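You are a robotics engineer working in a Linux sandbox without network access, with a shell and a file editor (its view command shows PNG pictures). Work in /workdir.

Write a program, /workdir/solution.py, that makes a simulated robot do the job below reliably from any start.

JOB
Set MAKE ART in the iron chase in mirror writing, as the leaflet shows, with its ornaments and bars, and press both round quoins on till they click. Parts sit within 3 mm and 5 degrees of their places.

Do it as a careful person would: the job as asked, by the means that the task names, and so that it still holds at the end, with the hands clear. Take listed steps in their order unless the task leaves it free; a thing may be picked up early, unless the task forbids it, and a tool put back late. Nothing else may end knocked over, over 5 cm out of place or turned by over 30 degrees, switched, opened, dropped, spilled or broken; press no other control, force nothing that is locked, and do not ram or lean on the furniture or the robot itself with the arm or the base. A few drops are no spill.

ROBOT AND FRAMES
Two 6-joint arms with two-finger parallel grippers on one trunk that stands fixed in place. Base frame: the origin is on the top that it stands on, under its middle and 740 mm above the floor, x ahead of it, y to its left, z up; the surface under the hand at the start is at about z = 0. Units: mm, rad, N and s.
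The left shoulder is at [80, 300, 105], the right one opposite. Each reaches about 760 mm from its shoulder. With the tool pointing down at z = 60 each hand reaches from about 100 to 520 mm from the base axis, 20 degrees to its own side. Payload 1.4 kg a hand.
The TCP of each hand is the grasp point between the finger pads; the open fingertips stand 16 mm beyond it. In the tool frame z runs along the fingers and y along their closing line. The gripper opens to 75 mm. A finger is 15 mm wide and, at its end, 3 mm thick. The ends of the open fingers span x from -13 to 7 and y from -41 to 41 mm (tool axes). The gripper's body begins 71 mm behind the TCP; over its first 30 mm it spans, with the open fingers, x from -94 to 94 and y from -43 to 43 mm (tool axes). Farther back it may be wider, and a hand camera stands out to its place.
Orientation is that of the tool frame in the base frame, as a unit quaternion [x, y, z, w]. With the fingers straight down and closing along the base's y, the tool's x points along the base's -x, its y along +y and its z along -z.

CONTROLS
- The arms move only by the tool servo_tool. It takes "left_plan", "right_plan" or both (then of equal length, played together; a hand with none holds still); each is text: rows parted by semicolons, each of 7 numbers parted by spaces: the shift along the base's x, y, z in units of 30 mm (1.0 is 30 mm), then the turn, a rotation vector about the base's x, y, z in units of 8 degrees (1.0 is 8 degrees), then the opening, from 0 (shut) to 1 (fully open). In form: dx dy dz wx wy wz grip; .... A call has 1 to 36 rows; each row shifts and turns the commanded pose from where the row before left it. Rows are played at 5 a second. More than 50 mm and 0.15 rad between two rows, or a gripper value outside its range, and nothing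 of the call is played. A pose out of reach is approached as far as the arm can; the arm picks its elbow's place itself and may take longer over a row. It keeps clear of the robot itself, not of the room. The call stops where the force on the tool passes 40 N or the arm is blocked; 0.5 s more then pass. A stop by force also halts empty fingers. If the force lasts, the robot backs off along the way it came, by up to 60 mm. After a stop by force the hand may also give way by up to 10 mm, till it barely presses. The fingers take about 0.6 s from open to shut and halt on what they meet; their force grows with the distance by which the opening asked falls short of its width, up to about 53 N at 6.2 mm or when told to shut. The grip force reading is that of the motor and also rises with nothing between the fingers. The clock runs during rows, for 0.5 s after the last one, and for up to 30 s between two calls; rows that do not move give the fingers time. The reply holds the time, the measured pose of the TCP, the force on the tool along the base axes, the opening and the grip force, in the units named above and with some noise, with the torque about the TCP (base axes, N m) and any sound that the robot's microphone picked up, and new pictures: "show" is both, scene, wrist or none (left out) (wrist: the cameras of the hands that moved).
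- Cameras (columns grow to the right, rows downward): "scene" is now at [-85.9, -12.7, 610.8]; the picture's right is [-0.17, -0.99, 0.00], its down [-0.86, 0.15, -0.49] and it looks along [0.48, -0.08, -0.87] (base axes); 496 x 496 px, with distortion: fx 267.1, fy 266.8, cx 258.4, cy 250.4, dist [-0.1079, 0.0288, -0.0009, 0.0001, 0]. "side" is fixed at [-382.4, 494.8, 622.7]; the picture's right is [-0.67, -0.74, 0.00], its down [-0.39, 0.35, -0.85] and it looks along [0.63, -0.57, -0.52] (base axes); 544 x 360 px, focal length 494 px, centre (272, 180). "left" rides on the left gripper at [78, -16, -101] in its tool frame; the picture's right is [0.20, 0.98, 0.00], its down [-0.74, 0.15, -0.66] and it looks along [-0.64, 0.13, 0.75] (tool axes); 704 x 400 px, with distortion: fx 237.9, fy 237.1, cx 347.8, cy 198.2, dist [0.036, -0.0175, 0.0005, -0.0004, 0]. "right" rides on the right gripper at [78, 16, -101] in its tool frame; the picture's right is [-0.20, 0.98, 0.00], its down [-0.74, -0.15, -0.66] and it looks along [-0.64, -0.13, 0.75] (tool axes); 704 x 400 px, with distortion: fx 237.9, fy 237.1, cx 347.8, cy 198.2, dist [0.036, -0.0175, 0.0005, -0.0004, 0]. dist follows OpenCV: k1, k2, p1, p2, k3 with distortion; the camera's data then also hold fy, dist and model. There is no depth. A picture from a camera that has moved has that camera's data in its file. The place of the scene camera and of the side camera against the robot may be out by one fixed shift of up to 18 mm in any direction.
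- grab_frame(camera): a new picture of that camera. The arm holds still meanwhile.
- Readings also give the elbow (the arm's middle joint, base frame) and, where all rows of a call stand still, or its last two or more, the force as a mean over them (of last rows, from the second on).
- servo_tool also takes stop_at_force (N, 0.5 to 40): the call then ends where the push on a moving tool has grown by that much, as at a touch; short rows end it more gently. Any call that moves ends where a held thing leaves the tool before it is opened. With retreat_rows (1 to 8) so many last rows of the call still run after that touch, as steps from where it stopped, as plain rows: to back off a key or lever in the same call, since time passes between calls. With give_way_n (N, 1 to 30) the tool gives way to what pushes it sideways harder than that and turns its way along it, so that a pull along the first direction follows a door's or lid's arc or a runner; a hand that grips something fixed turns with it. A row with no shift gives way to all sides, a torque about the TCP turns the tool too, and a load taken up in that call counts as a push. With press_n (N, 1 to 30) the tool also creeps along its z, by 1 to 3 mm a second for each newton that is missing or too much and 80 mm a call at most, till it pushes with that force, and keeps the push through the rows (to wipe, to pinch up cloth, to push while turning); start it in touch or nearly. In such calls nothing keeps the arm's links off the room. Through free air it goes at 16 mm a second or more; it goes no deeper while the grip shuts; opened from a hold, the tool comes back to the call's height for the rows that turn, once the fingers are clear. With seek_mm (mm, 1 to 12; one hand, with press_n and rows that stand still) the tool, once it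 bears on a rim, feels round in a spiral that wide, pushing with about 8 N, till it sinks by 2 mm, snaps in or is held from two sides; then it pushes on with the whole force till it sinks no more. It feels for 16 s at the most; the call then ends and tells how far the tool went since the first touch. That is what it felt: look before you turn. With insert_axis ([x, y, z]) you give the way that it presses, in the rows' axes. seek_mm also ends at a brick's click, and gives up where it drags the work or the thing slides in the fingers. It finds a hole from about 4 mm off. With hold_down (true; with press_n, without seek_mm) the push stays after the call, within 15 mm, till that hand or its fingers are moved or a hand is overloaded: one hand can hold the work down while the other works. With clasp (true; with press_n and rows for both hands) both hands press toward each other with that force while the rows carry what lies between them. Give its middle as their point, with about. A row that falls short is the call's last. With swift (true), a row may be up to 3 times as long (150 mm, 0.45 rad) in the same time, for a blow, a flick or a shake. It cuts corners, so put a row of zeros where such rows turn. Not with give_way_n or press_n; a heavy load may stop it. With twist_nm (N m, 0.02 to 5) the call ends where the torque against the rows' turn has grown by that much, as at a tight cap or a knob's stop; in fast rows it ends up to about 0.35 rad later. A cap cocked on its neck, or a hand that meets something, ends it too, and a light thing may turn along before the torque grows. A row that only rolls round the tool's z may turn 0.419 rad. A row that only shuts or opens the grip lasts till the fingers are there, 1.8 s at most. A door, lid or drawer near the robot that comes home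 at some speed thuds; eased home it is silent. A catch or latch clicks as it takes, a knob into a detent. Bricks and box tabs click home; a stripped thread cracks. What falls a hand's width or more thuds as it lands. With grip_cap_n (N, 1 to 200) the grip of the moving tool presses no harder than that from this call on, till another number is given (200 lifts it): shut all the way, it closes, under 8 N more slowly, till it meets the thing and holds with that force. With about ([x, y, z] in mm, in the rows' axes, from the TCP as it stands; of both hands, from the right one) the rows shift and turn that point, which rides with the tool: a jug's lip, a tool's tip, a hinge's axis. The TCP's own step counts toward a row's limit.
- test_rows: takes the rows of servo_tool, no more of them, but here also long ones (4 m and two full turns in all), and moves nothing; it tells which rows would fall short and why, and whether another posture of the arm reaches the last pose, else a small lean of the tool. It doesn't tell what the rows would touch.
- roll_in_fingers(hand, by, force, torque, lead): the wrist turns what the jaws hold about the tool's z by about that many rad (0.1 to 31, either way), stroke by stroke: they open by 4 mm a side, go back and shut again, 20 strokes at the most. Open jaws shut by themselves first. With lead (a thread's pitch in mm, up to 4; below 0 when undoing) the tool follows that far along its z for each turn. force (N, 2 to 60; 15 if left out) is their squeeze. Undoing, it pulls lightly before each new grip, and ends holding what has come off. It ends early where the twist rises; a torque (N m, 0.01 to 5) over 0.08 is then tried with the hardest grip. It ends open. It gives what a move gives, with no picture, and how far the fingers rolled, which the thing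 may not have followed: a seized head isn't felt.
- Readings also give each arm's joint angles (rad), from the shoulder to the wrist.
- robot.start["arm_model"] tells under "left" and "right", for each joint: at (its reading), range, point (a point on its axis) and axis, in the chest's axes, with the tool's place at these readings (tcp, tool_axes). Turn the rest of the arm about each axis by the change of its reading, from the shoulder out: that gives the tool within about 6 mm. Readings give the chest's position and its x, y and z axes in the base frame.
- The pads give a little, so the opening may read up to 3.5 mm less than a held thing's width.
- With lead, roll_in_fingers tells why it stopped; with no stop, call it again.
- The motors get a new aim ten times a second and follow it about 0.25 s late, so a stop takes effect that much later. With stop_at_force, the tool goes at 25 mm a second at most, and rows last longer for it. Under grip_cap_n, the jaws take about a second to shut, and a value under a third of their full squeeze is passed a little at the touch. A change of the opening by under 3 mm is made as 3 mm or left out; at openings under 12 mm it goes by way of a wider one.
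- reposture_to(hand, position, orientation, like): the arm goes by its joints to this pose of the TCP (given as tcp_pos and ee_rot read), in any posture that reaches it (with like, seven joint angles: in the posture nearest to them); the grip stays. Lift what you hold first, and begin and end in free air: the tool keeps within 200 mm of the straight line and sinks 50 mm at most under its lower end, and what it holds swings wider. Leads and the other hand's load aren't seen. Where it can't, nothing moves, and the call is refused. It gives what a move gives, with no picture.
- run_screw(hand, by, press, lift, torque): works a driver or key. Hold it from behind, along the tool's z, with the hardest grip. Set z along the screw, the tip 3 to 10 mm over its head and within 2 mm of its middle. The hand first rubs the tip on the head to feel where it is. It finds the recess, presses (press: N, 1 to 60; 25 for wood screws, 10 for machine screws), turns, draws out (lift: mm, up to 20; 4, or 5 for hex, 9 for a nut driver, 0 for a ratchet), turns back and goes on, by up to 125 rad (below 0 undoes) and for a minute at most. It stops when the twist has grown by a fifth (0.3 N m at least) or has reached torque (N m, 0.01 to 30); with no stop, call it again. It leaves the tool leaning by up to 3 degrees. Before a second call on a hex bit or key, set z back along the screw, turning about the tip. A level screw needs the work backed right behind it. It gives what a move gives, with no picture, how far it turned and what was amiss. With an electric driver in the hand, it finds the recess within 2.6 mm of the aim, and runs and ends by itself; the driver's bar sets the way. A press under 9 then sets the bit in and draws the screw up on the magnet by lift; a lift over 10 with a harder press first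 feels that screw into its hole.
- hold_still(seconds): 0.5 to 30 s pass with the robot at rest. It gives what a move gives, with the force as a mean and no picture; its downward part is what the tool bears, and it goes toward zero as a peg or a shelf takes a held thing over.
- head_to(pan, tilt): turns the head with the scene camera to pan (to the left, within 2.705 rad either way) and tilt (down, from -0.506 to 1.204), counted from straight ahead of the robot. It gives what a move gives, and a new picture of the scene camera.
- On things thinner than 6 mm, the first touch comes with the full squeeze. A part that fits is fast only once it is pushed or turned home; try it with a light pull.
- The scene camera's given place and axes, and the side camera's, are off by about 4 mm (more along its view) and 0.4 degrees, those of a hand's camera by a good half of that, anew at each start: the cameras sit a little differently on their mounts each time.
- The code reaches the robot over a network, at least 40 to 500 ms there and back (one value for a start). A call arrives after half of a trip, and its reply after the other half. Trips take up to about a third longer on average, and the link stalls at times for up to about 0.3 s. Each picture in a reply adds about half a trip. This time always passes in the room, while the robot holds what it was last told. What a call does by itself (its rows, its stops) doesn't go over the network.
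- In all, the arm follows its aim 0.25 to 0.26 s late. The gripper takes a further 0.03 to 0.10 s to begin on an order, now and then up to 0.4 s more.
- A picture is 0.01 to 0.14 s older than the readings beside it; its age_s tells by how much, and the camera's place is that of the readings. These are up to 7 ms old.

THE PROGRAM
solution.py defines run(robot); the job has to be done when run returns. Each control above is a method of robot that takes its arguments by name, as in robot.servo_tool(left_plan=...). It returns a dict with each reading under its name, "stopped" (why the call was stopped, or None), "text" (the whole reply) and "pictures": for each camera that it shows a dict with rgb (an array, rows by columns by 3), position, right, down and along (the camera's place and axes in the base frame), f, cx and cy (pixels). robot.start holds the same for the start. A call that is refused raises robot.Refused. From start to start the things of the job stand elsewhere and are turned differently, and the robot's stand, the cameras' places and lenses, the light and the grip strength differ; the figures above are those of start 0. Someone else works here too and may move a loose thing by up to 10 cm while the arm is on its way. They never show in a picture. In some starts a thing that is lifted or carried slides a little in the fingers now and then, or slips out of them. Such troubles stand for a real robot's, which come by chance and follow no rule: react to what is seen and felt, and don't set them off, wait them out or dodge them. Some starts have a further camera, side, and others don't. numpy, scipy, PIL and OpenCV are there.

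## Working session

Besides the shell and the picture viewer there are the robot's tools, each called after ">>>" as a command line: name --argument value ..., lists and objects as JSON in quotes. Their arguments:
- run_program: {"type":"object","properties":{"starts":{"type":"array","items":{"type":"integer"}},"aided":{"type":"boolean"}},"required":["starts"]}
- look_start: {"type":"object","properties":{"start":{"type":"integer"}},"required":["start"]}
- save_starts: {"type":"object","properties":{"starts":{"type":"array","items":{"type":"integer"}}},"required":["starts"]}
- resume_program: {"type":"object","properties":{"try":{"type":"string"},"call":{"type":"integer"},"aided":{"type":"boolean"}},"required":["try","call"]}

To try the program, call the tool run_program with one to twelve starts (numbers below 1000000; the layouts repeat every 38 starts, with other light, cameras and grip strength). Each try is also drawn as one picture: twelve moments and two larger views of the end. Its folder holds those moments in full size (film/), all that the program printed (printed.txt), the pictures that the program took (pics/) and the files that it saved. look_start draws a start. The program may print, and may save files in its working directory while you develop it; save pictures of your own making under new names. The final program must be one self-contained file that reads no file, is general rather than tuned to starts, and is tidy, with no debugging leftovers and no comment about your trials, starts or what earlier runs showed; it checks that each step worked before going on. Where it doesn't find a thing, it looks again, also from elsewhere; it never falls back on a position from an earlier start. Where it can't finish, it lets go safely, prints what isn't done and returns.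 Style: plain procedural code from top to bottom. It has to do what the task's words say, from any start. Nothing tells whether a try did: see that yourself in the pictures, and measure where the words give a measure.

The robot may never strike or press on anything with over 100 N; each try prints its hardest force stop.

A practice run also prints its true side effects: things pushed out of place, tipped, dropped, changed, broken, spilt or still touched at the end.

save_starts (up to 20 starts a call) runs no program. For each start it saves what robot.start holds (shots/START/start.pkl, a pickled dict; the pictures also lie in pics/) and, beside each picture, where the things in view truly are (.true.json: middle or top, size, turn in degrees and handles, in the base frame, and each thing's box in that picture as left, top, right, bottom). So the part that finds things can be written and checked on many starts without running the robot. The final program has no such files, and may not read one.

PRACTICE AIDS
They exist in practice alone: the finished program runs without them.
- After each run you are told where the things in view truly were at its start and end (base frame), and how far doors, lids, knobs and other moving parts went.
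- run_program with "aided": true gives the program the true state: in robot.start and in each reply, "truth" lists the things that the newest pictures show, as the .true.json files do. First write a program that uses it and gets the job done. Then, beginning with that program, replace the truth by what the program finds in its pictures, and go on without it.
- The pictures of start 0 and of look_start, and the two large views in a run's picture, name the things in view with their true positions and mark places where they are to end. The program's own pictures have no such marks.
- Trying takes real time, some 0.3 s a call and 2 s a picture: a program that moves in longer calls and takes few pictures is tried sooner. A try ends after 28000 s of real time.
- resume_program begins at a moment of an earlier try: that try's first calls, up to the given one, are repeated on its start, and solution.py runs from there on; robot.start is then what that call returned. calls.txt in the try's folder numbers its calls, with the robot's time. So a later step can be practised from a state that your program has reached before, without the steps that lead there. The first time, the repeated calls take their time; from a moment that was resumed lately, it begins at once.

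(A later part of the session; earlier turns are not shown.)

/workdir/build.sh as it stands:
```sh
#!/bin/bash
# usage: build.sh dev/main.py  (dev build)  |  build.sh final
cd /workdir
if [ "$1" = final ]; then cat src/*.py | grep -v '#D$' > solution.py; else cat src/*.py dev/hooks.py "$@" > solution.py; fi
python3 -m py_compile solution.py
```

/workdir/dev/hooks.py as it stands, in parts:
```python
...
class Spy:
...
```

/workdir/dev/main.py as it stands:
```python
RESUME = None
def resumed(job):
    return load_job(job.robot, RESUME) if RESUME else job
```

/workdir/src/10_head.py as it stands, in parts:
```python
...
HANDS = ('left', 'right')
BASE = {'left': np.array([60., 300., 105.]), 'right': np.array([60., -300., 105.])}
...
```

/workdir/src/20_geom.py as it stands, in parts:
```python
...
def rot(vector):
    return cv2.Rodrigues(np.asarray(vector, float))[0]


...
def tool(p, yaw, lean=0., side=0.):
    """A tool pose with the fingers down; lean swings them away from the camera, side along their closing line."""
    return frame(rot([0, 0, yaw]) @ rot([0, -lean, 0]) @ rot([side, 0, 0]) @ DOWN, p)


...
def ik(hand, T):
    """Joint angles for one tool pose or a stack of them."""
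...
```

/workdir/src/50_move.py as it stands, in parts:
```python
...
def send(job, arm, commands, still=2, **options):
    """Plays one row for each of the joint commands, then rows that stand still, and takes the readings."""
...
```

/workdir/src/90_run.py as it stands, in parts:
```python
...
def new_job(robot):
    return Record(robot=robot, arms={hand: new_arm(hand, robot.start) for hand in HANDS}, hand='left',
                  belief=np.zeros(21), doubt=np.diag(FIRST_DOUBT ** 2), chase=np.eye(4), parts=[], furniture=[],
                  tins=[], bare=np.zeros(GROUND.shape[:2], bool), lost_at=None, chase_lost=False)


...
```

```bash
cd /workdir && grep -n 'STATE\|PLAN\|SETBACK\|gaps\|pins\|TEXT' runs/015_start29/trace.txt | cut -c1-220 | head -70
```

```text
63:[29 72s] pins [0.2  0.32 0.42 1.12 0.33 0.68 0.27 0.38 0.11 0.16 0.  ] belief [ 10.27   6.86  -5.41  29.82  21.6  -14.57  -0.61   2.31 -11.08   7.    22.02   8.71] [ -4.95   3.44  -5.74  -0.     0.     0.   305.36 -90
65:[29 72s] STATE 0 M
129:[48 127s] PLAN M right 0.0 40 60 0.3 None
174:[72 173s] STATE 0 M
180:[74 175s] gaps M [10.18  5.59] 3.03
202:[86 194s] gaps M [0.24 5.52] -0.54
223:[95 212s] gaps M [ 2.46 -0.52] 0.01
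245:[107 233s] gaps M [-0.77 -1.72] -0.35
246:[107 233s] STATE 1 A
247:[107 233s] PLAN A right 0.87 42 62 1.25 None
256:[110 240s] SETBACK lost sight of the A
257:[110 240s] STATE 1 A
265:[113 247s] STATE 1 A
266:[113 247s] PLAN A left 1.95 42 62 2.25 None
338:[146 310s] SETBACK the A does not go down into the chase
339:[146 310s] STATE 1 A
352:[153 325s] STATE 1 A
353:[153 325s] PLAN A left 1.95 42 62 1.95 None
397:[177 366s] STATE 1 A
403:[179 369s] gaps A [1.1  9.82] 0.22
423:[189 386s] gaps A [ 1.3  -0.55] 0.22
424:[189 386s] STATE 2 K
425:[189 386s] PLAN K right 0.0 33 53 0.3 None
472:[212 434s] STATE 2 K
478:[214 437s] gaps K [10.94  5.2 ] 1.08
497:[223 451s] gaps K [0.33 5.31] 0.05
519:[234 472s] gaps K [ 2.66 -0.86] 0.11
540:[244 490s] gaps K [-1.03 -1.56] 0.18
541:[244 490s] STATE 3 E
542:[244 490s] PLAN E left 9.77 42 62 13.98 [190. 110.]
557:[253 511s] TEXT servo_tool ["left hand out of reach, approached as far as the arm can: row 3 (row 3: the arm would meet the robot's body; short by 6.0 mm and 0.0 rad)"]
560:[253 511s] SETBACK the fingers met something beside the E
561:[253 511s] STATE 3 E
574:[257 518s] STATE 3 E
575:[257 518s] PLAN E left 9.77 42 62 13.86 [130.  80.]
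584:[262 530s] TEXT servo_tool ["left hand out of reach, approached as far as the arm can: row 3 (row 3: the arm would meet the robot's body; short by 7.0 mm and 0.0 rad)"]
587:[262 530s] SETBACK the fingers met something beside the E
588:[262 530s] STATE 3 E
602:[266 537s] STATE 3 E
603:[266 537s] PLAN E left 9.77 42 62 13.86 [130.  80.]
606:[268 544s] TEXT servo_tool ["left hand out of reach, approached as far as the arm can: row 10 (row 10: the arm would meet the robot's body; short by 3.0 mm and 0.017 rad)"]
608:[268 544s] SETBACK the left hand did not get through
609:[268 544s] STATE 3 E
611:[269 546s] STATE 3 E
612:[269 546s] PLAN E left 9.77 42 62 13.86 [130.  80.]
619:[273 553s] TEXT servo_tool ["left hand out of reach, approached as far as the arm can: row 2 (row 2: the arm would meet the robot's body; short by 5.0 mm and 0.0 rad)"]
622:[273 553s] SETBACK the fingers met something beside the E
623:[273 553s] STATE 3 E
634:[276 558s] STATE 3 E
635:[276 558s] PLAN E left 9.77 42 62 13.88 [130.  80.]
644:[281 569s] TEXT servo_tool ["left hand out of reach, approached as far as the arm can: row 2 (row 2: the arm would meet the robot's body; short by 6.0 mm and 0.0 rad)"]
647:[281 569s] SETBACK the fingers met something beside the E
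648:[281 569s] STATE 3 E
662:[285 577s] STATE 3 E
663:[285 577s] PLAN E left 9.77 42 62 13.86 [130.  80.]
666:[287 584s] TEXT servo_tool ["left hand out of reach, approached as far as the arm can: row 11 (row 11: the arm would meet the robot's body; short by 6.0 mm and 0.052 rad)"]
668:[287 584s] SETBACK the left hand did not get through
669:[287 584s] STATE 3 E
671:[288 585s] STATE 3 E
672:[288 585s] PLAN E left 9.77 42 62 13.86 [130.  80.]
681:[293 594s] TEXT servo_tool ["left hand out of reach, approached as far as the arm can: row 3 (row 3: the arm would meet the robot's body; short by 7.0 mm and 0.0 rad)"]
684:[293 594s] SETBACK the fingers met something beside the E
685:[293 594s] STATE 3 E
698:[297 602s] STATE 3 E
699:[297 602s] PLAN E left 9.77 42 62 13.87 [130.  80.]
702:[299 608s] TEXT servo_tool ["left hand out of reach, approached as far as the arm can: row 10 (row 10: the arm would meet the robot's body; short by 5.0 mm and 0.035 rad)"]
704:[299 608s] SETBACK the left hand did not get through
705:[299 608s] STATE 3 E
707:[300 610s] STATE 3 E
708:[300 610s] PLAN E left 9.77 42 62 13.87 [130.  80.]
```

View /workdir/runs/015_start29/film.png

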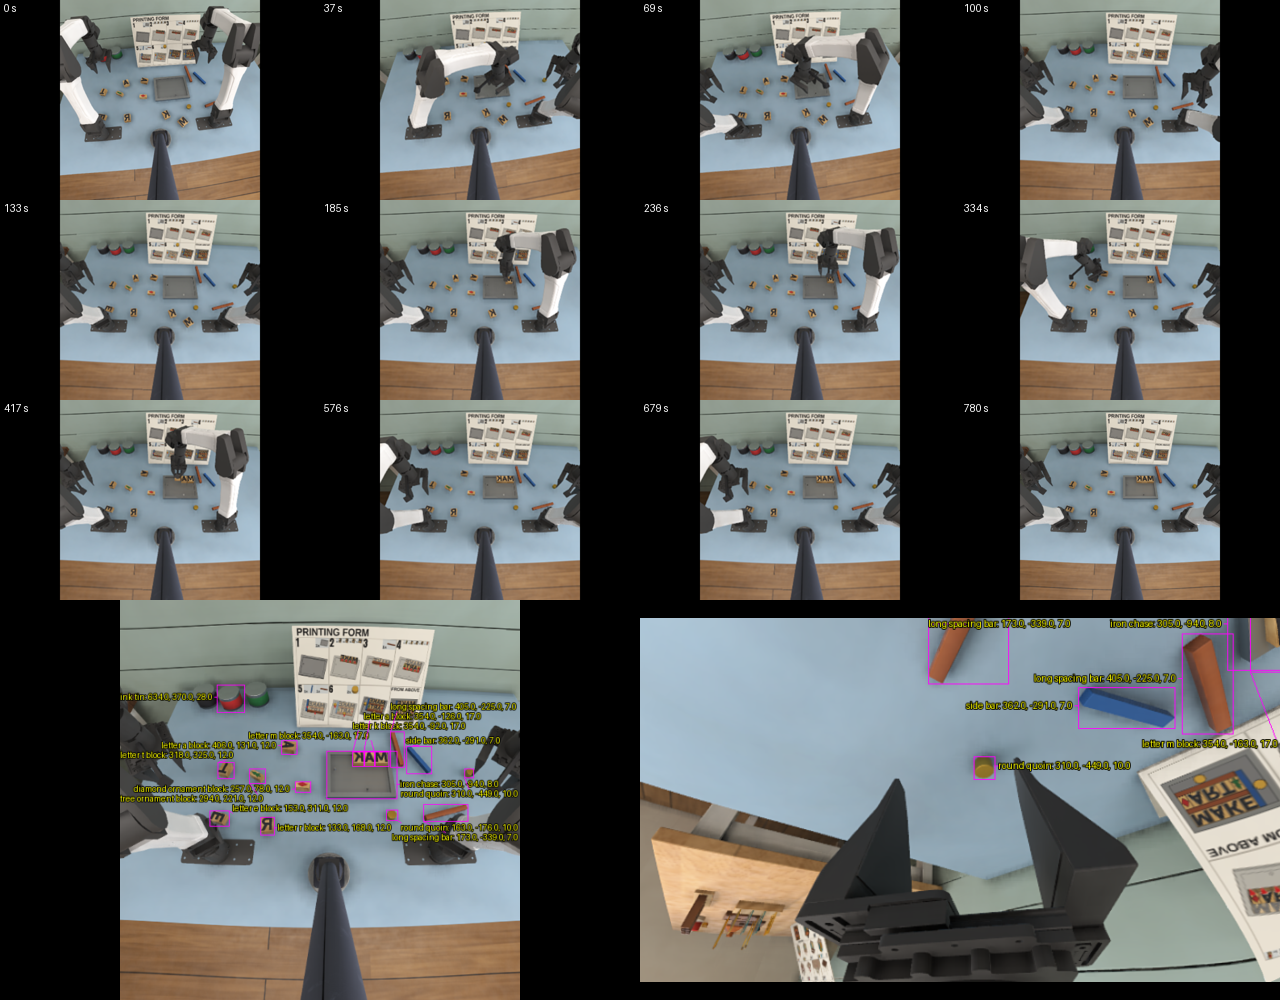

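```bash
cd /workdir && sed -n '129,246p' runs/015_start29/trace.txt | cut -c1-200
```

```text
[48 127s] PLAN M right 0.0 40 60 0.3 None
[48 127s]  travel left 61.4 8.0 0
[49 131s]   send left [213.57 404.34 138.8 ] lag [ 7. -4. -7. -6. -6. -2.] sl [ 1.5 -0.7 -0.1 -1.7 -0.3  0.2] F [-0.93, -1.72, -1.75] open 74.9 0.0
[50 133s]   send right [ 213.7  -403.63  138.22] lag [ 1.  4. -8. -6.  4. -3.] sl [-0.5  0.9 -0.5 -0.9  0.8  1. ] F [-1.08, 1.74, -1.44] open 60.1 0.1
[50 133s]  travel right 21.04 8.0 0
[51 137s]   send right [  71.6  -121.86   58.11] lag [-6. -4. 17. -9. -5.  6.] sl [-2.   0.2  2.1 -1.3 -0.5  2.3] F [1.22, 0.47, 1.83] open 60.1 0.1
[52 138s]   send right [  71.6  -121.96   58.01] lag [-6. -4. 16. -8. -5.  4.] sl [ 0.9  1.   1.  -0.9  1.  -1.3] F [0.97, 0.1, 1.26] open 60.1 0.1
[52 138s]  look #24 right
[52 138s]  fit M share 0.75 175 d [-2.69  4.23  2.05 -1.09  1.25 -2.53] sd [0.13 0.31 0.53 6.21 5.4  6.06] at [  78.52 -120.41    1.68] -57.04
[53 140s]   send right [  78.21 -122.99   47.  ] lag [-14.   9.  18. -19.  -8.  18.] sl [-0.8  2.1  1.1 -2.5  0.5  0.7] F [-1.38, 0.39, 1.87] open 60.1 0.0
[54 142s]   send right [  78.82 -121.84   44.08] lag [-13.   9.  15. -17.   2.  10.] sl [-0.6  2.1  0.8 -2.1  2.1 -0.4] F [-0.74, 0.32, 1.5] open 60.1 0.0
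[54 142s]  settle [14.55  3.05  1.8 ] 1.5
[55 143s]   send right [  78.9  -122.32   24.61] lag [ -7.  13.  12. -17.   5.  -3.] sl [ 0.8  1.3  0.7 -1.   1.5 -0.9] F [-0.67, 0.41, 2.14] open 60.1 0.0
[56 145s]   send right [  77.95 -121.22   22.5 ] lag [ -2.   3.  -6. -11.   5.   3.] sl [ 1.9  0.5 -1.  -0.2  1.5 -0.1] F [-0.29, -2.45, -0.37] open 60.1 0.0
[57 146s]   send right [  78.38 -120.2    24.65] lag [  1. -12.  -5.   1.   6.   5.] sl [ 2.5 -0.8 -1.   1.6  1.6  0.2] F [-0.01, -0.54, -2.21] open 60.1 0.1
[57 146s]  settle [19.47  1.94  2.26  1.54] 1.2
[58 148s]   send right [  78.48 -120.02   25.65] lag [-0. -6. -5.  0.  7.  4.] sl [ 0.7 -0.5 -1.   0.9  1.2  0.9] F [0.68, 0.42, -0.35] open 39.3 53.8
[59 150s]   send right [  77.48 -122.77   63.92] lag [  4.   2. -17.   8.   5.  -7.] sl [ 1.8  0.2 -2.2  2.   0.9 -0.7] F [0.79, -0.09, -2.76] open 39.3 54.2
[59 150s]  settle [39.07  1.65] 4.0
[60 151s]   send right [  77.5  -122.66   63.98] lag [  4.   1. -17.   8.   5.  -7.] sl [-1.  -1.  -1.   1.   0.9 -1. ] F [0.73, 0.1, -1.87] open 39.3 54.0
[60 151s]  look #25 right
[60 151s]  fit M share 0.92 142 d [  0.15  -0.67   0.21 -25.64   1.82  -1.35] sd [0.17 0.33 0.41 9.35 7.3  5.71] at [  77.   -122.98   41.22] -57.24
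[60 151s]  travel right 22.66 8.0 0
[61 155s]   send right [ 347.22 -144.73   60.77] lag [-10.  16. -14.   6.  -5.   9.] sl [-4.1  0.2 -0.6  0.7 -0.7  1.2] F [-4.17, -1.46, -1.6] open 39.3 54.2
[62 156s]   send right [ 347.22 -144.74   60.85] lag [-10.  16. -13.   6.  -5.   9.] sl [-1.   1.  -1.   0.9 -1.   1. ] F [-3.54, -0.98, -0.99] open 39.3 54.0
[62 156s]  look #26 right
[62 156s]  fit chase share 0.94 187 d [ 0.36 -0.39 -0.13 -0.94 -0.68 -0.74] sd [0.14 0.22 0.19 3.11 3.31 1.92] at [304.97 -90.99  -0.13] -89.68
[62 156s]  fit M share 0.88 136 d [ 0.17 -0.33  0.24 -8.07  1.04 -1.29] sd [ 0.18  0.33  0.39 10.21  7.44  5.96] at [ 346.56 -144.94   38.36] -89.11
[63 158s]   send right [ 349.93 -148.99   53.88] lag [ -7. -11.  12. -10.  -6.   4.] sl [-0.4 -1.3  1.6 -1.3 -1.2  0.3] F [1.41, 1.23, 0.21] open 39.3 53.9
[63 158s]  settle [8.7  1.44] 1.5
[64 159s]   send right [ 349.92 -149.09   53.83] lag [ -7. -11.  12. -10.  -6.   4.] sl [-0.9 -1.   1.  -1.  -1.   1. ] F [1.86, 1.95, 0.06] open 39.3 53.8
[64 159s]  look #27 right
[64 159s]  fit chase share 0.97 190 d [ 0.13  0.27 -0.77  0.37 -2.7  -0.87] sd [0.14 0.21 0.19 2.94 3.05 1.92] at [305.29 -90.76  -0.77] -89.76
[64 159s]  fit M share 0.88 136 d [ 0.04 -0.13  0.11 -7.83 -1.03 -1.33] sd [0.18 0.32 0.38 9.63 7.41 6.09] at [ 349.28 -149.62   31.54] -89.75
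[65 161s]   send right [ 347.22 -150.54   40.39] lag [  3.  12.   6. -12.  -5.  -2.] sl [ 1.3  1.   0.4 -1.3 -0.8  0.2] F [1.01, -0.59, 0.98] open 39.3 54.3
[66 162s]   send right [ 349.73 -147.84   39.18] lag [  2.  13. -13.   2.  -5.  10.] sl [ 1.1  1.  -1.6  0.7 -0.9  1.9] F [-1.27, -1.4, -0.32] open 39.3 53.6
[66 162s]  settle [13.04  2.37  2.34] 1.8
[67 164s]   send right [ 346.65 -150.16   29.13] lag [-5. 21.  0. -5. -6.  6.] sl [-0.6  1.7  0.4 -1.9 -1.   0.4] F [-0.24, 1.3, 2.69] open 39.3 53.5
[68 166s]   send right [ 347.13 -150.03   29.03] lag [ -5.  20.  -6. -20.  -5.  -5.] sl [-0.7  1.6 -0.3 -4.1 -0.8 -1.1] F [-2.16, -0.54, 2.36] open 39.3 53.4
[68 166s]  settle [11.82  2.97  2.59] 2.0
[69 167s]   send right [ 348.57 -149.96   28.06] lag [-10.  24.  -8. -66. -17.   1.] sl [-1.6  1.3 -1.2 -5.5 -2.7 -0.2] F [-6.56, -1.38, 3.0] open 39.3 54.0
[70 169s]   send right [ 361.18 -146.64   26.29] lag [ -4.  23.  -7. -14. -16.  -2.] sl [-0.4  1.2 -1.1  2.  -2.5 -0.6] F [-3.08, -0.46, 1.38] open 44.2 0.0
[71 171s]   send right [ 366.04 -144.85   48.48] lag [ -4. -19.  -5.   4.  -4.  -2.] sl [-0.4 -2.3 -0.9  4.5 -0.7 -0.6] F [-0.14, -0.63, -2.25] open 44.2 0.0
[72 173s]   send right [ 362.39 -146.71   56.61] lag [ -2. -12.  -8.   9.   5.  -2.] sl [ 0.1 -1.7 -1.2  5.2  0.7 -0.6] F [0.38, 0.22, -1.41] open 44.2 0.1
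[72 173s]  settle [28.48  8.19  2.26] 4.0
[72 173s] STATE 0 M
[73 174s]   send right [ 362.49 -146.81   56.91] lag [ -2. -10.  -9.  10.   6.  -2.] sl [-1.  -0.9  0.9  1.2  0.9 -0.6] F [1.24, 0.99, -0.96] open 74.9 0.1
[74 175s]   send right [ 362.49 -146.81   57.01] lag [ -2. -10.  -8.  10.   6.  -2.] sl [-1.  -0.8  0.9  1.1  0.9 -0.6] F [1.18, 0.81, -0.73] open 74.9 0.1
[74 175s]  look #28 right
[74 175s]  fit chase share 0.95 208 d [-0.85 -0.48 -0.51 -1.2  -0.69  1.68] sd [0.14 0.17 0.2  3.24 2.69 1.81] at [304.31 -89.97  -0.51] -89.62
[74 175s]  fit M share 0.79 184 d [-0.18 -5.59  0.06  0.06  0.39 52.96] sd [0.1  0.16 0.23 2.95 2.88 5.6 ] at [ 348.4  -147.98    4.59] -86.57
[74 175s] gaps M [10.18  5.59] 3.03
[74 175s]  travel right 13.78 8.0 0
[75 178s]   send right [ 351.45 -117.2    61.51] lag [  6.  17. -19.  11.   6. -10.] sl [ 0.7  1.4 -0.1  1.3  0.9 -1.8] F [-4.18, -2.41, -1.16] open 0.0 41.4
[76 178s]   send right [ 351.44 -117.1    61.51] lag [  5.  17. -18.  11.   6. -10.] sl [ 0.9  1.  -1.   1.   1.  -1. ] F [-3.37, -2.46, -0.99] open 0.0 41.3
[76 178s]  look #29 right
[76 178s]  fit chase share 0.97 227 d [-0.52 -0.67  0.2  -0.34  0.4  -0.99] sd [0.16 0.19 0.15 3.06 2.98 1.8 ] at [304.5  -90.03   0.2 ] -89.74
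[77 180s]   send right [ 347.02 -118.25   47.34] lag [ 4. 23. -4. -4.  4. -6.] sl [ 0.7  1.5  0.4 -1.2  0.6 -0.5] F [-0.86, -0.78, 0.98] open 0.0 41.9
[78 182s]   send right [ 350.07 -117.37   44.81] lag [-5. 13. -8. -6. -5.  4.] sl [-1.3  0.6  0.1 -1.4 -0.7  1. ] F [-4.9, -1.97, -0.91] open 0.0 41.2
[79 183s]   send right [ 350.61 -117.13   45.07] lag [ -6. -15.  11.  -5.  -5.   3.] sl [-1.7 -1.7  2.  -1.3 -0.7  0.9] F [4.26, 3.0, -0.08] open 0.0 41.4
[79 183s]  settle [15.73  2.13  2.2   2.58] 1.5
[80 185s]   send right [ 347.81 -121.     31.69] lag [-2. 11.  4. -5. -5.  1.] sl [-0.   1.2  0.3 -1.  -0.7  0.5] F [0.35, 0.5, 1.14] open 0.0 42.2
[81 186s]   send right [ 348.76 -120.58   31.77] lag [  5.  14. -13.  -3.  -4.  -1.] sl [ 1.7  1.4 -1.4 -0.7 -0.6  0.3] F [-2.54, -2.1, -0.48] open 0.0 41.9
[81 186s]  settle [13.16  2.68  2.08] 1.8
[82 188s]   send right [ 349.5  -134.54   33.43] lag [-12. -10.  15.  -5. -10.  14.] sl [-2.8 -1.   1.8 -1.  -1.5  2.4] F [4.52, 4.1, 1.8] open 0.0 41.7
[83 190s]   send right [ 347.61 -127.97   33.67] lag [  5.  17. -13.   4.  -9.  -7.] sl [ 0.8  1.3 -1.   0.3 -1.4 -0.6] F [-4.26, -3.07, -0.71] open 0.0 41.7
[84 192s]   send right [ 347.18 -127.23   53.07] lag [  0. -13. -10.   6.  -3.  -5.] sl [-0.1 -1.2 -0.7  0.5 -0.5 -0.3] F [-0.69, -1.25, -2.17] open 0.0 41.0
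[84 192s]  settle [20.34  1.25] 4.0
[85 194s]   send right [ 347.2  -127.12   53.76] lag [ -1. -14.  -7.   3.  -1.  -4.] sl [ 0.8 -1.1 -0.7  0.5 -0.7 -0.1] F [1.14, -0.21, -1.49] open 74.9 0.0
[86 194s]   send right [ 347.08 -126.88   53.67] lag [  0. -13.  -7.   3.  -3.  -4.] sl [ 0.9 -1.  -0.8  0.7 -1.  -0.2] F [0.89, -0.32, -1.63] open 74.9 0.2
[86 194s]  look #30 right
[86 194s]  fit chase share 0.98 206 d [-0.14 -0.87 -0.08 -1.39 -0.27 -1.18] sd [0.15 0.21 0.15 2.95 2.86 2.12] at [304.46 -90.26  -0.08] -89.76
[86 194s]  fit M share 0.95 189 d [ -0.23   0.09  -0.     0.19  -0.2  -62.44] sd [0.13 0.19 0.23 2.97 2.89 6.6 ] at [ 348.07 -158.3     4.88] -90.3
[86 194s] gaps M [0.24 5.52] -0.54
[86 194s]  settle [2.43] 4.0
[86 194s]  settle [2.43] 4.0
[86 194s]  travel right 10.64 8.0 0
[87 199s]   send right [ 317.08 -157.6    59.76] lag [  3.  -6.   8. -10.  -3.  12.] sl [ 1.5 -0.4  0.7 -1.2 -1.   2.1] F [3.58, 2.18, 0.53] open 0.0 36.8
[88 200s]   send right [ 317.08 -157.6    59.76] lag [  3.  -6.   8. -10.  -3.  12.] sl [ 1. -1.  1. -1. -1.  1.] F [2.49, 1.21, 0.27] open 0.0 36.5
[88 200s]  look #31 right
[88 200s]  fit chase share 0.91 262 d [ 0.12  1.98 -0.44  2.36  0.82  2.07] sd [0.15 0.12 0.21 3.67 2.98 1.44] at [306.7  -90.37  -0.44] -89.64
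[89 202s]   send right [ 319.65 -157.22   45.85] lag [ -4.  12.  12. -17.  -2.   8.] sl [-0.6  0.5  1.4 -2.1 -0.8  0.4] F [0.0, 0.91, 1.7] open 0.0 36.2
[89 202s]  settle [14.5   0.72] 1.5
[90 204s]   send right [ 319.59 -157.62   30.69] lag [ -4.  13.   6. -13.  -1.  -4.] sl [-0.8  1.1  0.5 -0.4 -0.6 -0.7] F [-0.83, -0.11, 1.18] open 0.0 36.2
[90 204s]  settle [14.28  1.37] 1.8
[91 206s]   send right [ 331.51 -156.05   33.2 ] lag [-11.  11.  -3. -26.   2.  17.] sl [-2.3  0.8  0.  -2.8 -0.1  1.9] F [-5.69, -1.64, 0.4] open 0.0 36.1
[92 207s]   send right [ 325.77 -156.75   31.98] lag [  8. -12.  12. -15.  -5.  -2.] sl [ 1.7 -1.1  1.6 -1.4 -1.3 -0.8] F [3.98, 2.11, 0.4] open 0.0 36.2
[93 209s]   send right [ 327.73 -154.76   55.06] lag [  3. -16.   0.  -2.  -4.  -1.] sl [ 0.7 -1.5  0.4  0.5 -1.1 -0.6] F [-0.46, -0.78, -2.42] open 0.0 36.3
[93 209s]  settle [22.05  3.02] 4.0
[94 211s]   send right [ 327.48 -154.88   56.17] lag [  4. -12.  -0.  -4.  -4.  -1.] sl [ 1.1 -0.7 -1.   0.7 -1.1 -0.6] F [0.81, -0.02, -1.35] open 74.9 0.2
[95 212s]   send right [ 327.57 -154.82   56.26] lag [  4. -12.   0.  -4.  -4.  -2.] sl [ 1.1 -0.7 -1.   0.7 -1.1 -0.7] F [1.01, 0.45, -1.26] open 74.9 0.1
[95 212s]  look #32 right
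[95 212s]  fit chase share 0.84 221 d [ 0.11  1.26 -0.49  1.51  0.47 -0.41] sd [0.14 0.12 0.18 3.69 2.81 1.47] at [306.92 -90.36  -0.49] -89.69
[95 212s]  fit M share 0.73 131 d [-2.23  0.5   0.02 -0.18 -0.28  9.73] sd [0.19 0.15 0.24 2.94 2.93 7.91] at [ 356.64 -156.09    4.61] -89.67
[95 212s] gaps M [ 2.46 -0.52] 0.01
[95 212s]  travel right 13.38 8.0 0
[96 216s]   send right [ 356.8  -125.07   58.38] lag [-11.  14.  -8.   4.  -0.  -2.] sl [-2.2  1.5 -1.8  1.8 -0.4 -0.7] F [-3.98, -1.68, -0.69] open 0.0 39.4
[97 217s]   send right [ 356.9  -125.07   58.38] lag [-11.  14.  -7.   3.  -0.  -2.] sl [-1.  1. -1.  1. -1. -1.] F [-3.27, -1.43, -0.91] open 0.0 38.9
[97 217s]  look #33 right
[97 217s]  fit chase share 0.97 209 d [ 0.01 -1.11  0.17  0.84 -0.15 -0.78] sd [0.16 0.2  0.16 3.01 2.83 1.94] at [305.56 -90.31   0.17] -89.73
[98 219s]   send right [ 358.24 -127.     47.35] lag [ -6.   6.  25. -22.   8.  -2.] sl [ 0.1  0.3  2.3 -2.6  0.2 -1. ] F [-0.97, 0.05, 0.97] open 0.0 38.8
[99 221s]   send right [ 356.27 -128.02   43.2 ] lag [  3. -16.  23. -22.  -3.   1.] sl [ 2.1 -1.5  2.1 -2.6 -1.3 -0.5] F [3.79, 0.89, 0.42] open 0.0 38.3
[100 222s]   send right [ 360.19 -123.68   47.59] lag [  2. -14.   0. -10.  -6.  -0.] sl [ 1.9 -1.4 -0.2 -1.  -1.9 -0.7] F [-1.83, -1.61, -1.93] open 0.0 39.1
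[100 222s]  settle [12.26  1.92  3.41  4.87] 1.5
[101 224s]   send right [ 354.35 -126.97   33.8 ] lag [ -7.  15.  12. -14.  -7.  -1.] sl [-1.1  1.5  0.1 -1.5 -1.1 -0.8] F [0.45, 0.6, 2.25] open 0.0 39.5
[102 225s]   send right [ 354.91 -128.11   29.38] lag [ -5.  11.  -5. -14.  -7.   1.] sl [-0.6  1.1 -1.5 -1.6 -1.2 -0.5] F [-3.37, -1.0, 0.11] open 0.0 38.8
[102 225s]  settle [16.08  2.91  3.79] 1.8
[103 227s]   send right [ 357.41 -135.62   32.65] lag [-11. -12.  18. -10. -15.  15.] sl [-2.5 -0.9  1.3 -0.4 -2.1  1.5] F [2.94, 4.14, 0.1] open 0.0 38.7
[104 229s]   send right [ 356.11 -129.4    32.8 ] lag [  6.  20. -17.   8.  -9.  -4.] sl [ 1.5  1.8 -2.2  2.2 -1.3 -1.3] F [-3.79, -2.6, -0.73] open 0.0 38.7
[105 231s]   send right [ 356.36 -129.62   52.4 ] lag [  4. -12. -10.   6.  -6.  -2.] sl [ 1.  -0.9 -1.5  1.9 -0.7 -1. ] F [-0.51, -0.73, -2.49] open 0.0 39.6
[105 231s]  settle [21.26  1.7 ] 4.0
[106 233s]   send right [ 356.68 -129.77   53.29] lag [  4. -11.  -7.   4.  -3.  -2.] sl [ 0.9 -0.9 -0.7  0.6 -0.3 -0.9] F [-0.05, -0.72, -1.82] open 74.9 0.0
[107 233s]   send right [ 356.77 -129.73   53.4 ] lag [  4. -11.  -6.   3.  -3.  -2.] sl [ 0.9 -1.  -0.7  0.6 -0.3 -0.9] F [0.32, -0.46, -1.49] open 74.9 0.1
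[107 233s]  look #34 right
[107 233s]  fit chase share 0.97 201 d [ 0.23 -0.87 -0.35 -1.15 -1.39 -1.69] sd [0.16 0.19 0.16 3.11 2.79 2.18] at [305.31 -90.51  -0.35] -89.81
[107 233s]  fit M share 0.94 182 d [ 0.77  1.2  -0.    0.12 -0.09 -6.29] sd [0.13 0.18 0.23 2.97 2.9  6.68] at [ 356.01 -159.63    4.71] -90.16
[107 233s] gaps M [-0.77 -1.72] -0.35
[107 233s] STATE 1 A
```

```bash
cd /workdir && sed -n '284,340p' runs/015_start29/trace.txt | cut -c1-200
```

```text
[125 276s]   send left [362.81 194.64  66.02] lag [  9.  -7. -13.   3. -10.  -2.] sl [ 1.4 -0.1 -1.3  0.3 -1.  -0.9] F [-0.11, -0.2, -2.27] open 41.1 54.2
[125 276s]  settle [42.62  2.62] 4.0
[126 277s]   send left [362.81 194.64  66.12] lag [  9.  -7. -13.   2. -10.  -2.] sl [ 1.  -1.  -1.   0.9 -1.  -0.9] F [-0.29, -0.05, -2.43] open 41.1 54.0
[126 277s]  look #38 left
[126 277s]  fit A share 0.96 109 d [ 0.01  0.15 -0.54 -0.96 18.11 -1.35] sd [0.54 0.19 0.31 6.64 7.93 8.27] at [364.17 190.59  44.52] -74.24
[126 277s]  travel left 12.73 8.0 0
[127 281s]   send left [ 345.18 -111.18   60.87] lag [ -2.  18. -16.   7.   2.  -2.] sl [-1.4  1.  -1.3  1.6  0.8 -0.8] F [-4.53, 6.23, -2.11] open 41.1 53.7
[128 282s]   send left [ 345.18 -111.18   60.87] lag [ -2.  17. -16.   6.   2.   1.] sl [-1.   1.  -1.   0.9  1.1  1.4] F [-3.32, 4.76, -1.61] open 41.1 54.1
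[128 282s]  look #39 left
[128 282s]  fit chase share 0.99 197 d [-0.36  1.36  0.33  0.36  1.29  3.06] sd [0.48 0.14 0.14 3.54 2.65 2.04] at [306.83 -90.11   0.33] -89.63
[128 282s]  fit A share 0.93 107 d [ 0.06  0.03  0.02  0.29 -2.1  -0.79] sd [0.55 0.19 0.31 6.63 7.96 8.22] at [ 344.76 -115.9    39.33] -89.21
[129 284s]   send left [ 346.3  -111.99   51.09] lag [ -3.   8.  12. -10.   2.  -4.] sl [-1.1  0.2  1.8 -1.4  1.1  0.6] F [-0.95, 2.08, 0.26] open 41.1 53.8
[130 286s]   send left [ 345.96 -111.74   49.3 ] lag [ -3. -16.  16.  -8.   0.   8.] sl [-1.1 -1.8  2.2 -1.2  0.8  2.3] F [0.08, 0.37, -0.62] open 41.1 54.7
[131 287s]   send left [ 345.19 -111.37   47.93] lag [ -3. -26.  14.  -5.   1.  10.] sl [-1.1 -2.6  2.  -0.7  0.9  2.6] F [3.62, -4.03, -0.62] open 41.1 54.4
[131 287s]  settle [8.08 2.23 3.66 4.88] 1.5
[132 288s]   send left [ 345.15 -111.31   47.69] lag [ -3. -26.  13.  -5.   1.  10.] sl [-1.  -1.   0.9 -0.6  0.9  1. ] F [2.6, -3.04, -0.41] open 41.1 53.7
[132 288s]  look #40 left
[132 288s]  fit chase share 0.98 197 d [-0.11  0.43 -0.13 -0.08  2.5   2.3 ] sd [0.48 0.14 0.12 3.34 2.23 1.86] at [306.11 -90.11  -0.13] -89.52
[132 288s]  fit A share 0.97 112 d [ 0.04  0.02 -0.   -0.86 -1.31  0.13] sd [0.53 0.18 0.3  6.63 7.16 8.24] at [ 345.19 -115.79   26.18] -89.71
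[133 290s]   send left [ 342.75 -108.74   40.33] lag [ -2. -19.   3. -10.  -0.   4.] sl [-0.8 -0.4 -0.1 -1.4  0.7  0.2] F [3.93, -3.83, 0.66] open 41.1 53.6
[134 291s]   send left [ 343.86 -110.47   38.91] lag [ -2.   5. -23.   3.   1.  -4.] sl [-0.9  1.6 -2.7  0.5  0.9 -1. ] F [-1.64, 2.58, -1.11] open 41.1 53.9
[134 291s]  settle [7.34 3.29 1.89] 1.8
[135 293s]   send left [ 348.11 -116.11   39.72] lag [-2. 18. -0. -1.  4. -3.] sl [-0.9  2.   3.3 -1.7  1.3 -0.9] F [0.56, -0.2, 1.49] open 41.1 53.9
[135 293s]  settle [12.1  14.36] BLOCKED
[136 295s]   send left [ 348.51 -115.59   66.93] lag [-1. -3. -4.  4. -4. -2.] sl [-0.6  0.3  3.  -0.9  0.1 -0.6] F [-3.24, 4.41, -2.12] open 41.1 53.6
[136 295s]  settle [21.44  8.84] BLOCKED
[137 296s]   send left [ 348.51 -115.69   67.03] lag [-1. -4. -2.  3. -4. -2.] sl [-0.6  0.2  3.1 -1.   0.1 -0.7] F [-2.25, 3.28, -1.66] open 41.1 53.8
[137 296s]  look #41 left
[137 296s]  fit chase share 0.99 193 d [-0.05  0.59  0.4   0.31  1.79  0.31] sd [0.42 0.13 0.16 3.49 2.75 2.  ] at [306.35 -90.12   0.4 ] -89.58
[137 296s]  fit A share 0.97 112 d [-0.12 -0.02  0.04  0.13 -0.   -0.43] sd [0.53 0.19 0.3  6.66 7.15 8.3 ] at [ 348.96 -120.47   45.55] -89.6
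[138 298s]   send left [ 347.58 -113.77   59.12] lag [  2. -21.   6. -12.  -5.  -4.] sl [-0.  -1.2  3.9 -3.1 -0.  -1. ] F [4.19, -5.51, 1.05] open 41.1 54.2
[138 298s]  settle [15.3   7.25] BLOCKED
[139 298s]   send left [ 347.58 -113.77   59.12] lag [  2. -21.   6. -12.  -5.  -4.] sl [-0.  -1.2  3.9 -3.1 -0.  -1. ] F [3.6, -4.55, 0.57] open 41.1 53.6
[139 298s]  look #42 left
[139 298s]  fit chase share 0.99 195 d [ 0.22 -0.24 -0.12 -0.64  1.66  1.75] sd [0.42 0.13 0.14 3.35 2.56 1.92] at [305.64 -90.45  -0.12] -89.5
[139 298s]  fit A share 0.91 106 d [ 0.31  0.02 -0.11 -0.13 -0.66 -0.1 ] sd [0.55 0.19 0.31 6.65 7.98 8.26] at [ 347.92 -118.81   37.6 ] -89.43
[140 300s]   send left [ 348.34 -115.34   52.07] lag [ -3. -13.   7.  -8.   2.  -1.] sl [-1.1 -0.5  4.  -2.6  1.  -0.5] F [3.9, -4.26, 0.66] open 41.1 54.0
[140 300s]  settle [19.18 13.04] BLOCKED
[141 302s]   send left [ 347.01 -115.04   68.62] lag [ -3.   8. -17.  11.   1.   6.] sl [-1.   1.2  1.6  0.1  0.9  0.5] F [-1.94, 3.08, -1.92] open 41.1 54.5
[141 302s]  settle [10.07  9.46] BLOCKED
[142 303s]   send left [ 347.02 -115.15   68.82] lag [ -3.   7. -17.  11.   1.   6.] sl [-0.9  1.2  1.7  0.   0.9  0.5] F [-1.87, 2.73, -1.42] open 41.1 54.2
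[142 303s]  look #43 left
[142 303s]  fit chase share 0.97 191 d [ 0.02  0.23 -0.21  0.41  1.26  1.12] sd [0.41 0.12 0.15 3.43 2.75 1.96] at [306.15 -90.33  -0.21] -89.52
[142 303s]  fit A share 0.97 111 d [-0.3  -0.03  0.09 -0.16  1.53  0.12] sd [0.53 0.19 0.3  6.6  7.14 8.38] at [ 347.42 -119.99   47.43] -89.38
[143 305s]   send left [ 347.36 -114.85   60.31] lag [ 5.  6.  3. -5. -1. -7.] sl [ 0.8  1.1  3.7 -2.3  0.5 -1.4] F [1.02, -1.55, 1.46] open 41.1 53.6
[143 305s]  settle [17.18  9.14] BLOCKED
[144 306s]   send left [ 347.34 -114.74   60.02] lag [ 5.  6.  2. -5. -1. -7.] sl [ 0.8  1.1  3.5 -2.2  0.5 -1.4] F [0.94, -1.81, 1.09] open 41.1 54.1
[144 306s]  look #44 left
[144 306s]  fit chase share 0.98 195 d [ 0.09 -0.    0.29 -0.48  1.33  0.89] sd [0.41 0.13 0.13 3.35 2.46 1.83] at [305.92 -90.4    0.29] -89.52
[144 306s]  fit A share 0.94 108 d [-0.13 -0.03  0.08 -0.09 -0.57  0.17] sd [0.54 0.19 0.31 6.65 7.56 8.36] at [ 347.8  -119.43   38.64] -89.32
[145 308s]   send left [ 349.07 -114.86   49.38] lag [  3.   7.   5.  -6. -12.  -2.] sl [ 0.2  1.1  3.8 -2.4 -1.1 -0.7] F [0.9, -2.04, 0.89] open 41.1 53.2
[145 308s]  settle [19.85 10.35] BLOCKED
[146 310s]   send left [ 347.11 -114.95   69.69] lag [ -2. -11. -19.  10.  -7.  -1.] sl [-0.9 -0.3  1.4 -0.1 -0.3 -0.6] F [-0.09, 0.85, -2.17] open 41.1 54.2
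[146 310s]  settle [12.43 10.01] BLOCKED
[146 310s] SETBACK the A does not go down into the chase
[146 310s] STATE 1 A
[146 310s]  travel left 12.35 8.0 0
```

```bash
cd /workdir && cat > dev/f1.py <<'EOF'
def resumed(job): return job
def run(robot):
    robot = Spy(robot); job = new_job(robot); out = []
    for hand in HANDS:
        arm = job.arms[hand]; s = np.sign(BASE[hand][1])
        def to(q, n=None):
            n = n or int(np.abs(q - arm.aim).max() / .04) + 2
            send(job, arm, list(np.linspace(arm.aim, q, n + 1)[1:]))
        for r, z, lean, yaw in ((330, 10, 0, 0), (200, 0, 0, .1), (130, -10, -.1, .1), (270, 0, .4, .1), (400, 20, 0, -.9), (480, 20, .3, -.9), (540, 30, .6, -1.), (300, 10, .1, 0)):
            q0 = ik(hand, tool(BASE[hand] + rot([0, 0, s * yaw]) @ (r, 0, z), s * yaw, lean))
            d = np.array([.03, -.035, .035, .03, .03, .03])
            to(q0 + d)
            lags = []
            for k in (-1, 1, -1):
                to(q0 + k * d, 5); lags.append((arm.aim - arm.q) * np.sign(d))
            lags = np.array(lags) * 1e3
            up, down = lags[1], lags[2]
            print(hand, r, lean, 'half', ((up - down) / 2).round(1), 'centre', ((up + down) / 2 * np.sign(d)).round(1), 'rep', (lags[2] - lags[0]).round(1))
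            out.append((hand, q0, lags))
    pickle.dump(out, open('fric.pkl', 'wb'))
EOF
./build.sh dev/f1.py
```

```text
(no output)
```

>>> run_program --starts '[29,26]' --aided true

```text
start 29: the program ran to its end; ended at 163 s after 64 calls; force stops 0; side effects: none; picture: runs/016_start29/film.png
truly, at the start (base frame, mm): iron chase middle [305.0, -94.0, 8.0], turned -90.0 degrees; letter m block middle [79.0, -126.0, 12.0], turned -57.0 degrees; letter a block middle [372.0, 67.0, 12.0], turned 160.0 degrees; letter k block middle [129.0, -42.0, 12.0], turned -70.0 degrees; letter e block middle [153.0, 311.0, 12.0], turned -16.0 degrees; diamond ornament block middle [257.0, 78.0, 12.0], turned 173.0 degrees; letter a block middle [368.0, 184.0, 12.0], turned -75.0 degrees; letter r block middle [133.0, 168.0, 12.0], turned -86.0 degrees; letter t block middle [318.0, 325.0, 12.0], turned 75.0 degrees; tree ornament block middle [294.0, 221.0, 12.0], turned -31.0 degrees; long spacing bar middle [405.0, -225.0, 7.0], turned 5.0 degrees; long spacing bar middle [173.0, -339.0, 7.0], turned -76.0 degrees; side bar middle [362.0, -291.0, 7.0], turned -152.0 degrees; round quoin middle [163.0, -176.0, 10.0], turned -60.0 degrees; round quoin middle [310.0, -449.0, 10.0], turned 150.0 degrees; ink tin middle [634.0, 370.0, 28.0], turned 0.0 degrees
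truly, at the end (base frame, mm): iron chase middle [305.0, -94.0, 8.0], turned -90.0 degrees; letter m block middle [79.0, -126.0, 12.0], turned -57.0 degrees; letter a block middle [372.0, 67.0, 12.0], turned 160.0 degrees; letter k block middle [129.0, -42.0, 12.0], turned -70.0 degrees; letter e block middle [153.0, 311.0, 12.0], turned -16.0 degrees; diamond ornament block middle [257.0, 78.0, 12.0], turned 173.0 degrees; letter a block middle [368.0, 184.0, 12.0], turned -75.0 degrees; letter r block middle [133.0, 168.0, 12.0], turned -86.0 degrees; letter t block middle [318.0, 325.0, 12.0], turned 75.0 degrees; tree ornament block middle [294.0, 221.0, 12.0], turned -31.0 degrees; long spacing bar middle [405.0, -225.0, 7.0], turned 5.0 degrees; long spacing bar middle [173.0, -339.0, 7.0], turned -76.0 degrees; side bar middle [362.0, -291.0, 7.0], turned -152.0 degrees; round quoin middle [163.0, -176.0, 10.0], turned -60.0 degrees; round quoin middle [310.0, -449.0, 10.0], turned 150.0 degrees; ink tin middle [634.0, 370.0, 28.0], turned 0.0 degrees
left 330 0 half [3.  9.1 6.2 9.9 8.  8. ] centre [-0.6 -3.8  4.2 -3.4 -2.1 -0.6] rep [ 2.5  6.6  9.3 -8.6 -2.1 -4.4]
left 200 0 half [ 5.7  7.6  6.5 11.2  6.   6.2] centre [-0.2  1.8 -7.4  4.6  0.9 -0.2] rep [-3.6 -7.6 -8.   2.1  4.2  3.5]
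left 130 -0.1 half [1.6 6.7 9.  9.7 5.8 7.9] centre [ 2.4 -1.7 -0.5 -1.   2.1 -3.7] rep [ 0.9 -0.1  2.2 -4.3 -0.  -0.9]
left 270 0.4 half [7.  4.1 8.  7.8 4.9 3. ] centre [ 3.6 -1.5  3.2 -7.5 -1.2 -5.6] rep [ 1.5  7.4  3.6  2.  -5.  -2.5]
left 400 0 half [ 3.8 21.6 16.8 -1.7  7.6  5.6] centre [ 0.4 -1.  -2.1  4.7  0.1  0.4] rep [ 1.4 -5.9 -5.1 -1.6 -1.9 -1.3]
left 480 0.3 half [ 3.3 12.   0.7  5.8  8.3  6.7] centre [  1.1   7.9 -18.6   3.8   2.   -0.6] rep [ 1.8 -1.   5.8 -4.  -3.6  1.5]
left 540 0.6 half [ 4.8 20.  13.9  8.8  5.9  5.7] centre [-0.1 -3.6  5.6 -5.7  0.6  4.3] rep [-3.6 -7.2 -2.3 -2.6 -0.1  8.3]
left 300 0.1 half [ 8.  13.  10.8  7.1  7.7  1. ] centre [ 1.4 -5.7 -0.3  0.9  1.9 -3.7] rep [ -7.9   3.7   8.2 -10.7  -1.    8. ]
right 330 0 half [ 4.8 10.4  6.2 10.2  9.1  5.2] centre [ 3.  -4.1 -3.5  3.6 -1.  -3.2] rep [ 2.5  6.1  6.2 -4.  -4.  -0.4]
right 200 0 half [ 7.  10.7 12.1  6.6  8.   4.8] centre [-2.4 -4.9 -0.1  2.  -0.8  2.3] rep [-5.3 -5.6 -7.3  3.7  4.   7.3]
right 130 -0.1 half [4.3 4.1 9.8 7.2 8.8 5.5] centre [ 1.6 -0.8 -1.   1.5 -2.8 -2.8] rep [ 2.5  5.6  4.8 -1.3 -1.8 -0.6]
right 270 0.4 half [ 6.   8.8 11.1  7.1  6.8  7.4] centre [ 0.1 -0.4 -0.6 -0.7  0.2 -0.2] rep [ 3.1  1.3  5.3 -1.9 -2.2 -6.7]
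right 400 0 half [ 5.8 21.  18.9 -6.3  8.3  8.4] centre [ 0.7  2.9 -9.7  5.3 -0.6  0.6] rep [  2.4 -14.8 -22.1  10.   -1.2  -4.2]
right 480 0.3 half [ 4.5 15.2  5.   3.8 10.3  5.9] centre [-0.6 -6.2 -0.7 -0.4  0.9 -0.8] rep [ 0.7  2.3  1.7 -7.4 -2.2 -2.1]
right 540 0.6 half [ 6.   7.6 -5.3  5.9  6.   5.6] centre [-1.3  0.1 -4.6 -1.   0.8  1.5] rep [ 0.1 -2.5 -3.1  0.6 -0.1 -0.1]
right 300 0.1 half [ 6.6 12.2 11.5  4.6  9.9  4.3] centre [ 2.4 -1.9 -3.7  3.7 -2.2 -2.5] rep [ -1.1  -8.4 -16.2   7.7  -5.7   3.4]

start 26: the program ran to its end; ended at 159 s after 64 calls; force stops 0; side effects: none; picture: runs/016_start26/film.png
truly, at the start (base frame, mm): iron chase middle [349.0, -40.0, 8.0], turned -90.0 degrees; letter m block middle [486.0, -157.0, 12.0], turned -140.0 degrees; letter a block middle [372.0, 306.0, 12.0], turned -52.0 degrees; letter k block middle [249.0, 183.0, 12.0], turned -101.0 degrees; letter e block middle [312.0, 400.0, 12.0], turned -143.0 degrees; diamond ornament block middle [111.0, 172.0, 12.0], turned 179.0 degrees; letter a block middle [405.0, 206.0, 12.0], turned -80.0 degrees; letter r block middle [247.0, 98.0, 12.0], turned 83.0 degrees; letter t block middle [147.0, -13.0, 12.0], turned -4.0 degrees; tree ornament block middle [500.0, 313.0, 12.0], turned 11.0 degrees; long spacing bar middle [337.0, -426.0, 7.0], turned -18.0 degrees; long spacing bar middle [163.0, -82.0, 7.0], turned 161.0 degrees; side bar middle [287.0, -275.0, 7.0], turned 122.0 degrees; round quoin middle [495.0, -284.0, 10.0], turned -58.0 degrees; round quoin middle [270.0, -183.0, 10.0], turned 55.0 degrees; ink tin middle [699.0, 320.0, 28.0], turned 0.0 degrees
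truly, at the end (base frame, mm): iron chase middle [349.0, -40.0, 8.0], turned -90.0 degrees; letter m block middle [486.0, -157.0, 12.0], turned -140.0 degrees; letter a block middle [372.0, 306.0, 12.0], turned -52.0 degrees; letter k block middle [249.0, 183.0, 12.0], turned -101.0 degrees; letter e block middle [312.0, 400.0, 12.0], turned -143.0 degrees; diamond ornament block middle [111.0, 172.0, 12.0], turned 179.0 degrees; letter a block middle [405.0, 206.0, 12.0], turned -80.0 degrees; letter r block middle [247.0, 98.0, 12.0], turned 83.0 degrees; letter t block middle [147.0, -13.0, 12.0], turned -4.0 degrees; tree ornament block middle [500.0, 313.0, 12.0], turned 11.0 degrees; long spacing bar middle [337.0, -426.0, 7.0], turned -18.0 degrees; long spacing bar middle [163.0, -82.0, 7.0], turned 161.0 degrees; side bar middle [287.0, -275.0, 7.0], turned 122.0 degrees; round quoin middle [495.0, -284.0, 10.0], turned -58.0 degrees; round quoin middle [270.0, -183.0, 10.0], turned 55.0 degrees; ink tin middle [699.0, 320.0, 28.0], turned 0.0 degrees
left 330 0 half [ 3.4  9.5  7.1  8.4 10.   6.6] centre [-2.  -0.7 -4.3  3.   4.   1.7] rep [-2.1 -1.5 -5.6  2.1  2.   0.1]
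left 200 0 half [6.5 7.9 7.6 7.4 7.8 7.3] centre [ 0.9 -5.1 -1.4  2.5  0.8  0.7] rep [-2.3 -0.3 -3.8  3.6 -2.   2.3]
left 130 -0.1 half [6.6 5.3 6.4 7.9 7.2 1. ] centre [ 1.7 -0.7 -0.9 -0.7  1.1 -1.1] rep [ 1.5 -3.6  2.9 -0.5  0.3  2.4]
left 270 0.4 half [7.  7.  7.5 7.8 8.7 2.3] centre [ 4.9 -2.5 -1.3 -1.2 -3.6 -6.3] rep [ 0.7  4.   9.6 -7.3 -6.7 -1.3]
left 400 0 half [ 3.2 13.   5.6  0.1  8.2  9. ] centre [-0.2 -0.5 -4.2 16.3 -0.2 -0.8] rep [-0.8  3.1  0.5  3.5 -2.8 -3.6]
left 480 0.3 half [ 3.2 10.  -4.6  7.9 10.3  7.9] centre [ 1.  -8.  13.8 -7.7  3.1  0.7] rep [ 1.6 -4.7 -3.1  3.9  1.8  0.8]
left 540 0.6 half [ 6.2 18.4  6.6  6.3  8.9  6.6] centre [ -2.2   1.2 -12.6  -0.7   6.3   1.4] rep [-5.1  1.6  0.  -2.3  4.5  2.6]
left 300 0.1 half [ 4.8 10.1 11.6  3.5  8.   6.2] centre [-1.6 -2.5  1.  -1.5  2.1  1.2] rep [-5.6  1.2 -1.3  4.4  4.5  3.3]
right 330 0 half [ 3.7 10.7  6.8  5.9  9.9  9.3] centre [-0.2 -4.1  3.8 -5.6 -2.1  2.9] rep [-3.3  9.3  9.9 -4.7  0.1  5.3]
right 200 0 half [ 2.6 10.1 14.3  2.7  9.2  9.2] centre [ 2.8 -0.6 -3.   1.6 -2.  -3. ] rep [ 0.2 -0.1 -3.2  1.2  2.1 -2.2]
right 130 -0.1 half [7.8 7.9 6.7 7.9 8.4 4.9] centre [ 8.8  2.5 -2.7 -2.2 -3.1 -7. ] rep [ 0.1 -6.5  0.1 -4.5  1.9 -0. ]
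right 270 0.4 half [4.  6.3 9.3 4.3 8.2 6. ] centre [ 4.9 -3.6 -0.   1.6 -6.7 -4.6] rep [-0.5  0.6  1.7 -1.1  0.2  0.4]
right 400 0 half [ 3.5 17.4  9.6 -3.2  9.4  8.6] centre [ 1.9 -3.4  1.1 17.8 -3.6 -0.9] rep [ 2.  -1.4  0.8  1.4 -3.  -3.8]
right 480 0.3 half [ 3.3 21.5 14.2 -2.   7.5  8.8] centre [ 3.1 -5.8  1.9 -1.5 -4.  -5.3] rep [  1.7 -11.5 -19.4   8.   -1.3  -6. ]
right 540 0.6 half [ 2.2 21.9 20.5  1.7 10.8 11.6] centre [ 0.8 -2.1 -3.3  0.1 -2.6  0.6] rep [  0.5 -12.8 -21.1  -1.2  -1.4  -2.7]
right 300 0.1 half [ 1.9 13.2 10.2  5.9  8.3  8.2] centre [ 0.3 -2.2  1.3 -0.1  1.8 -1.6] rep [-2.7 -9.2 -9.5  4.2  4.2  0.4]
```

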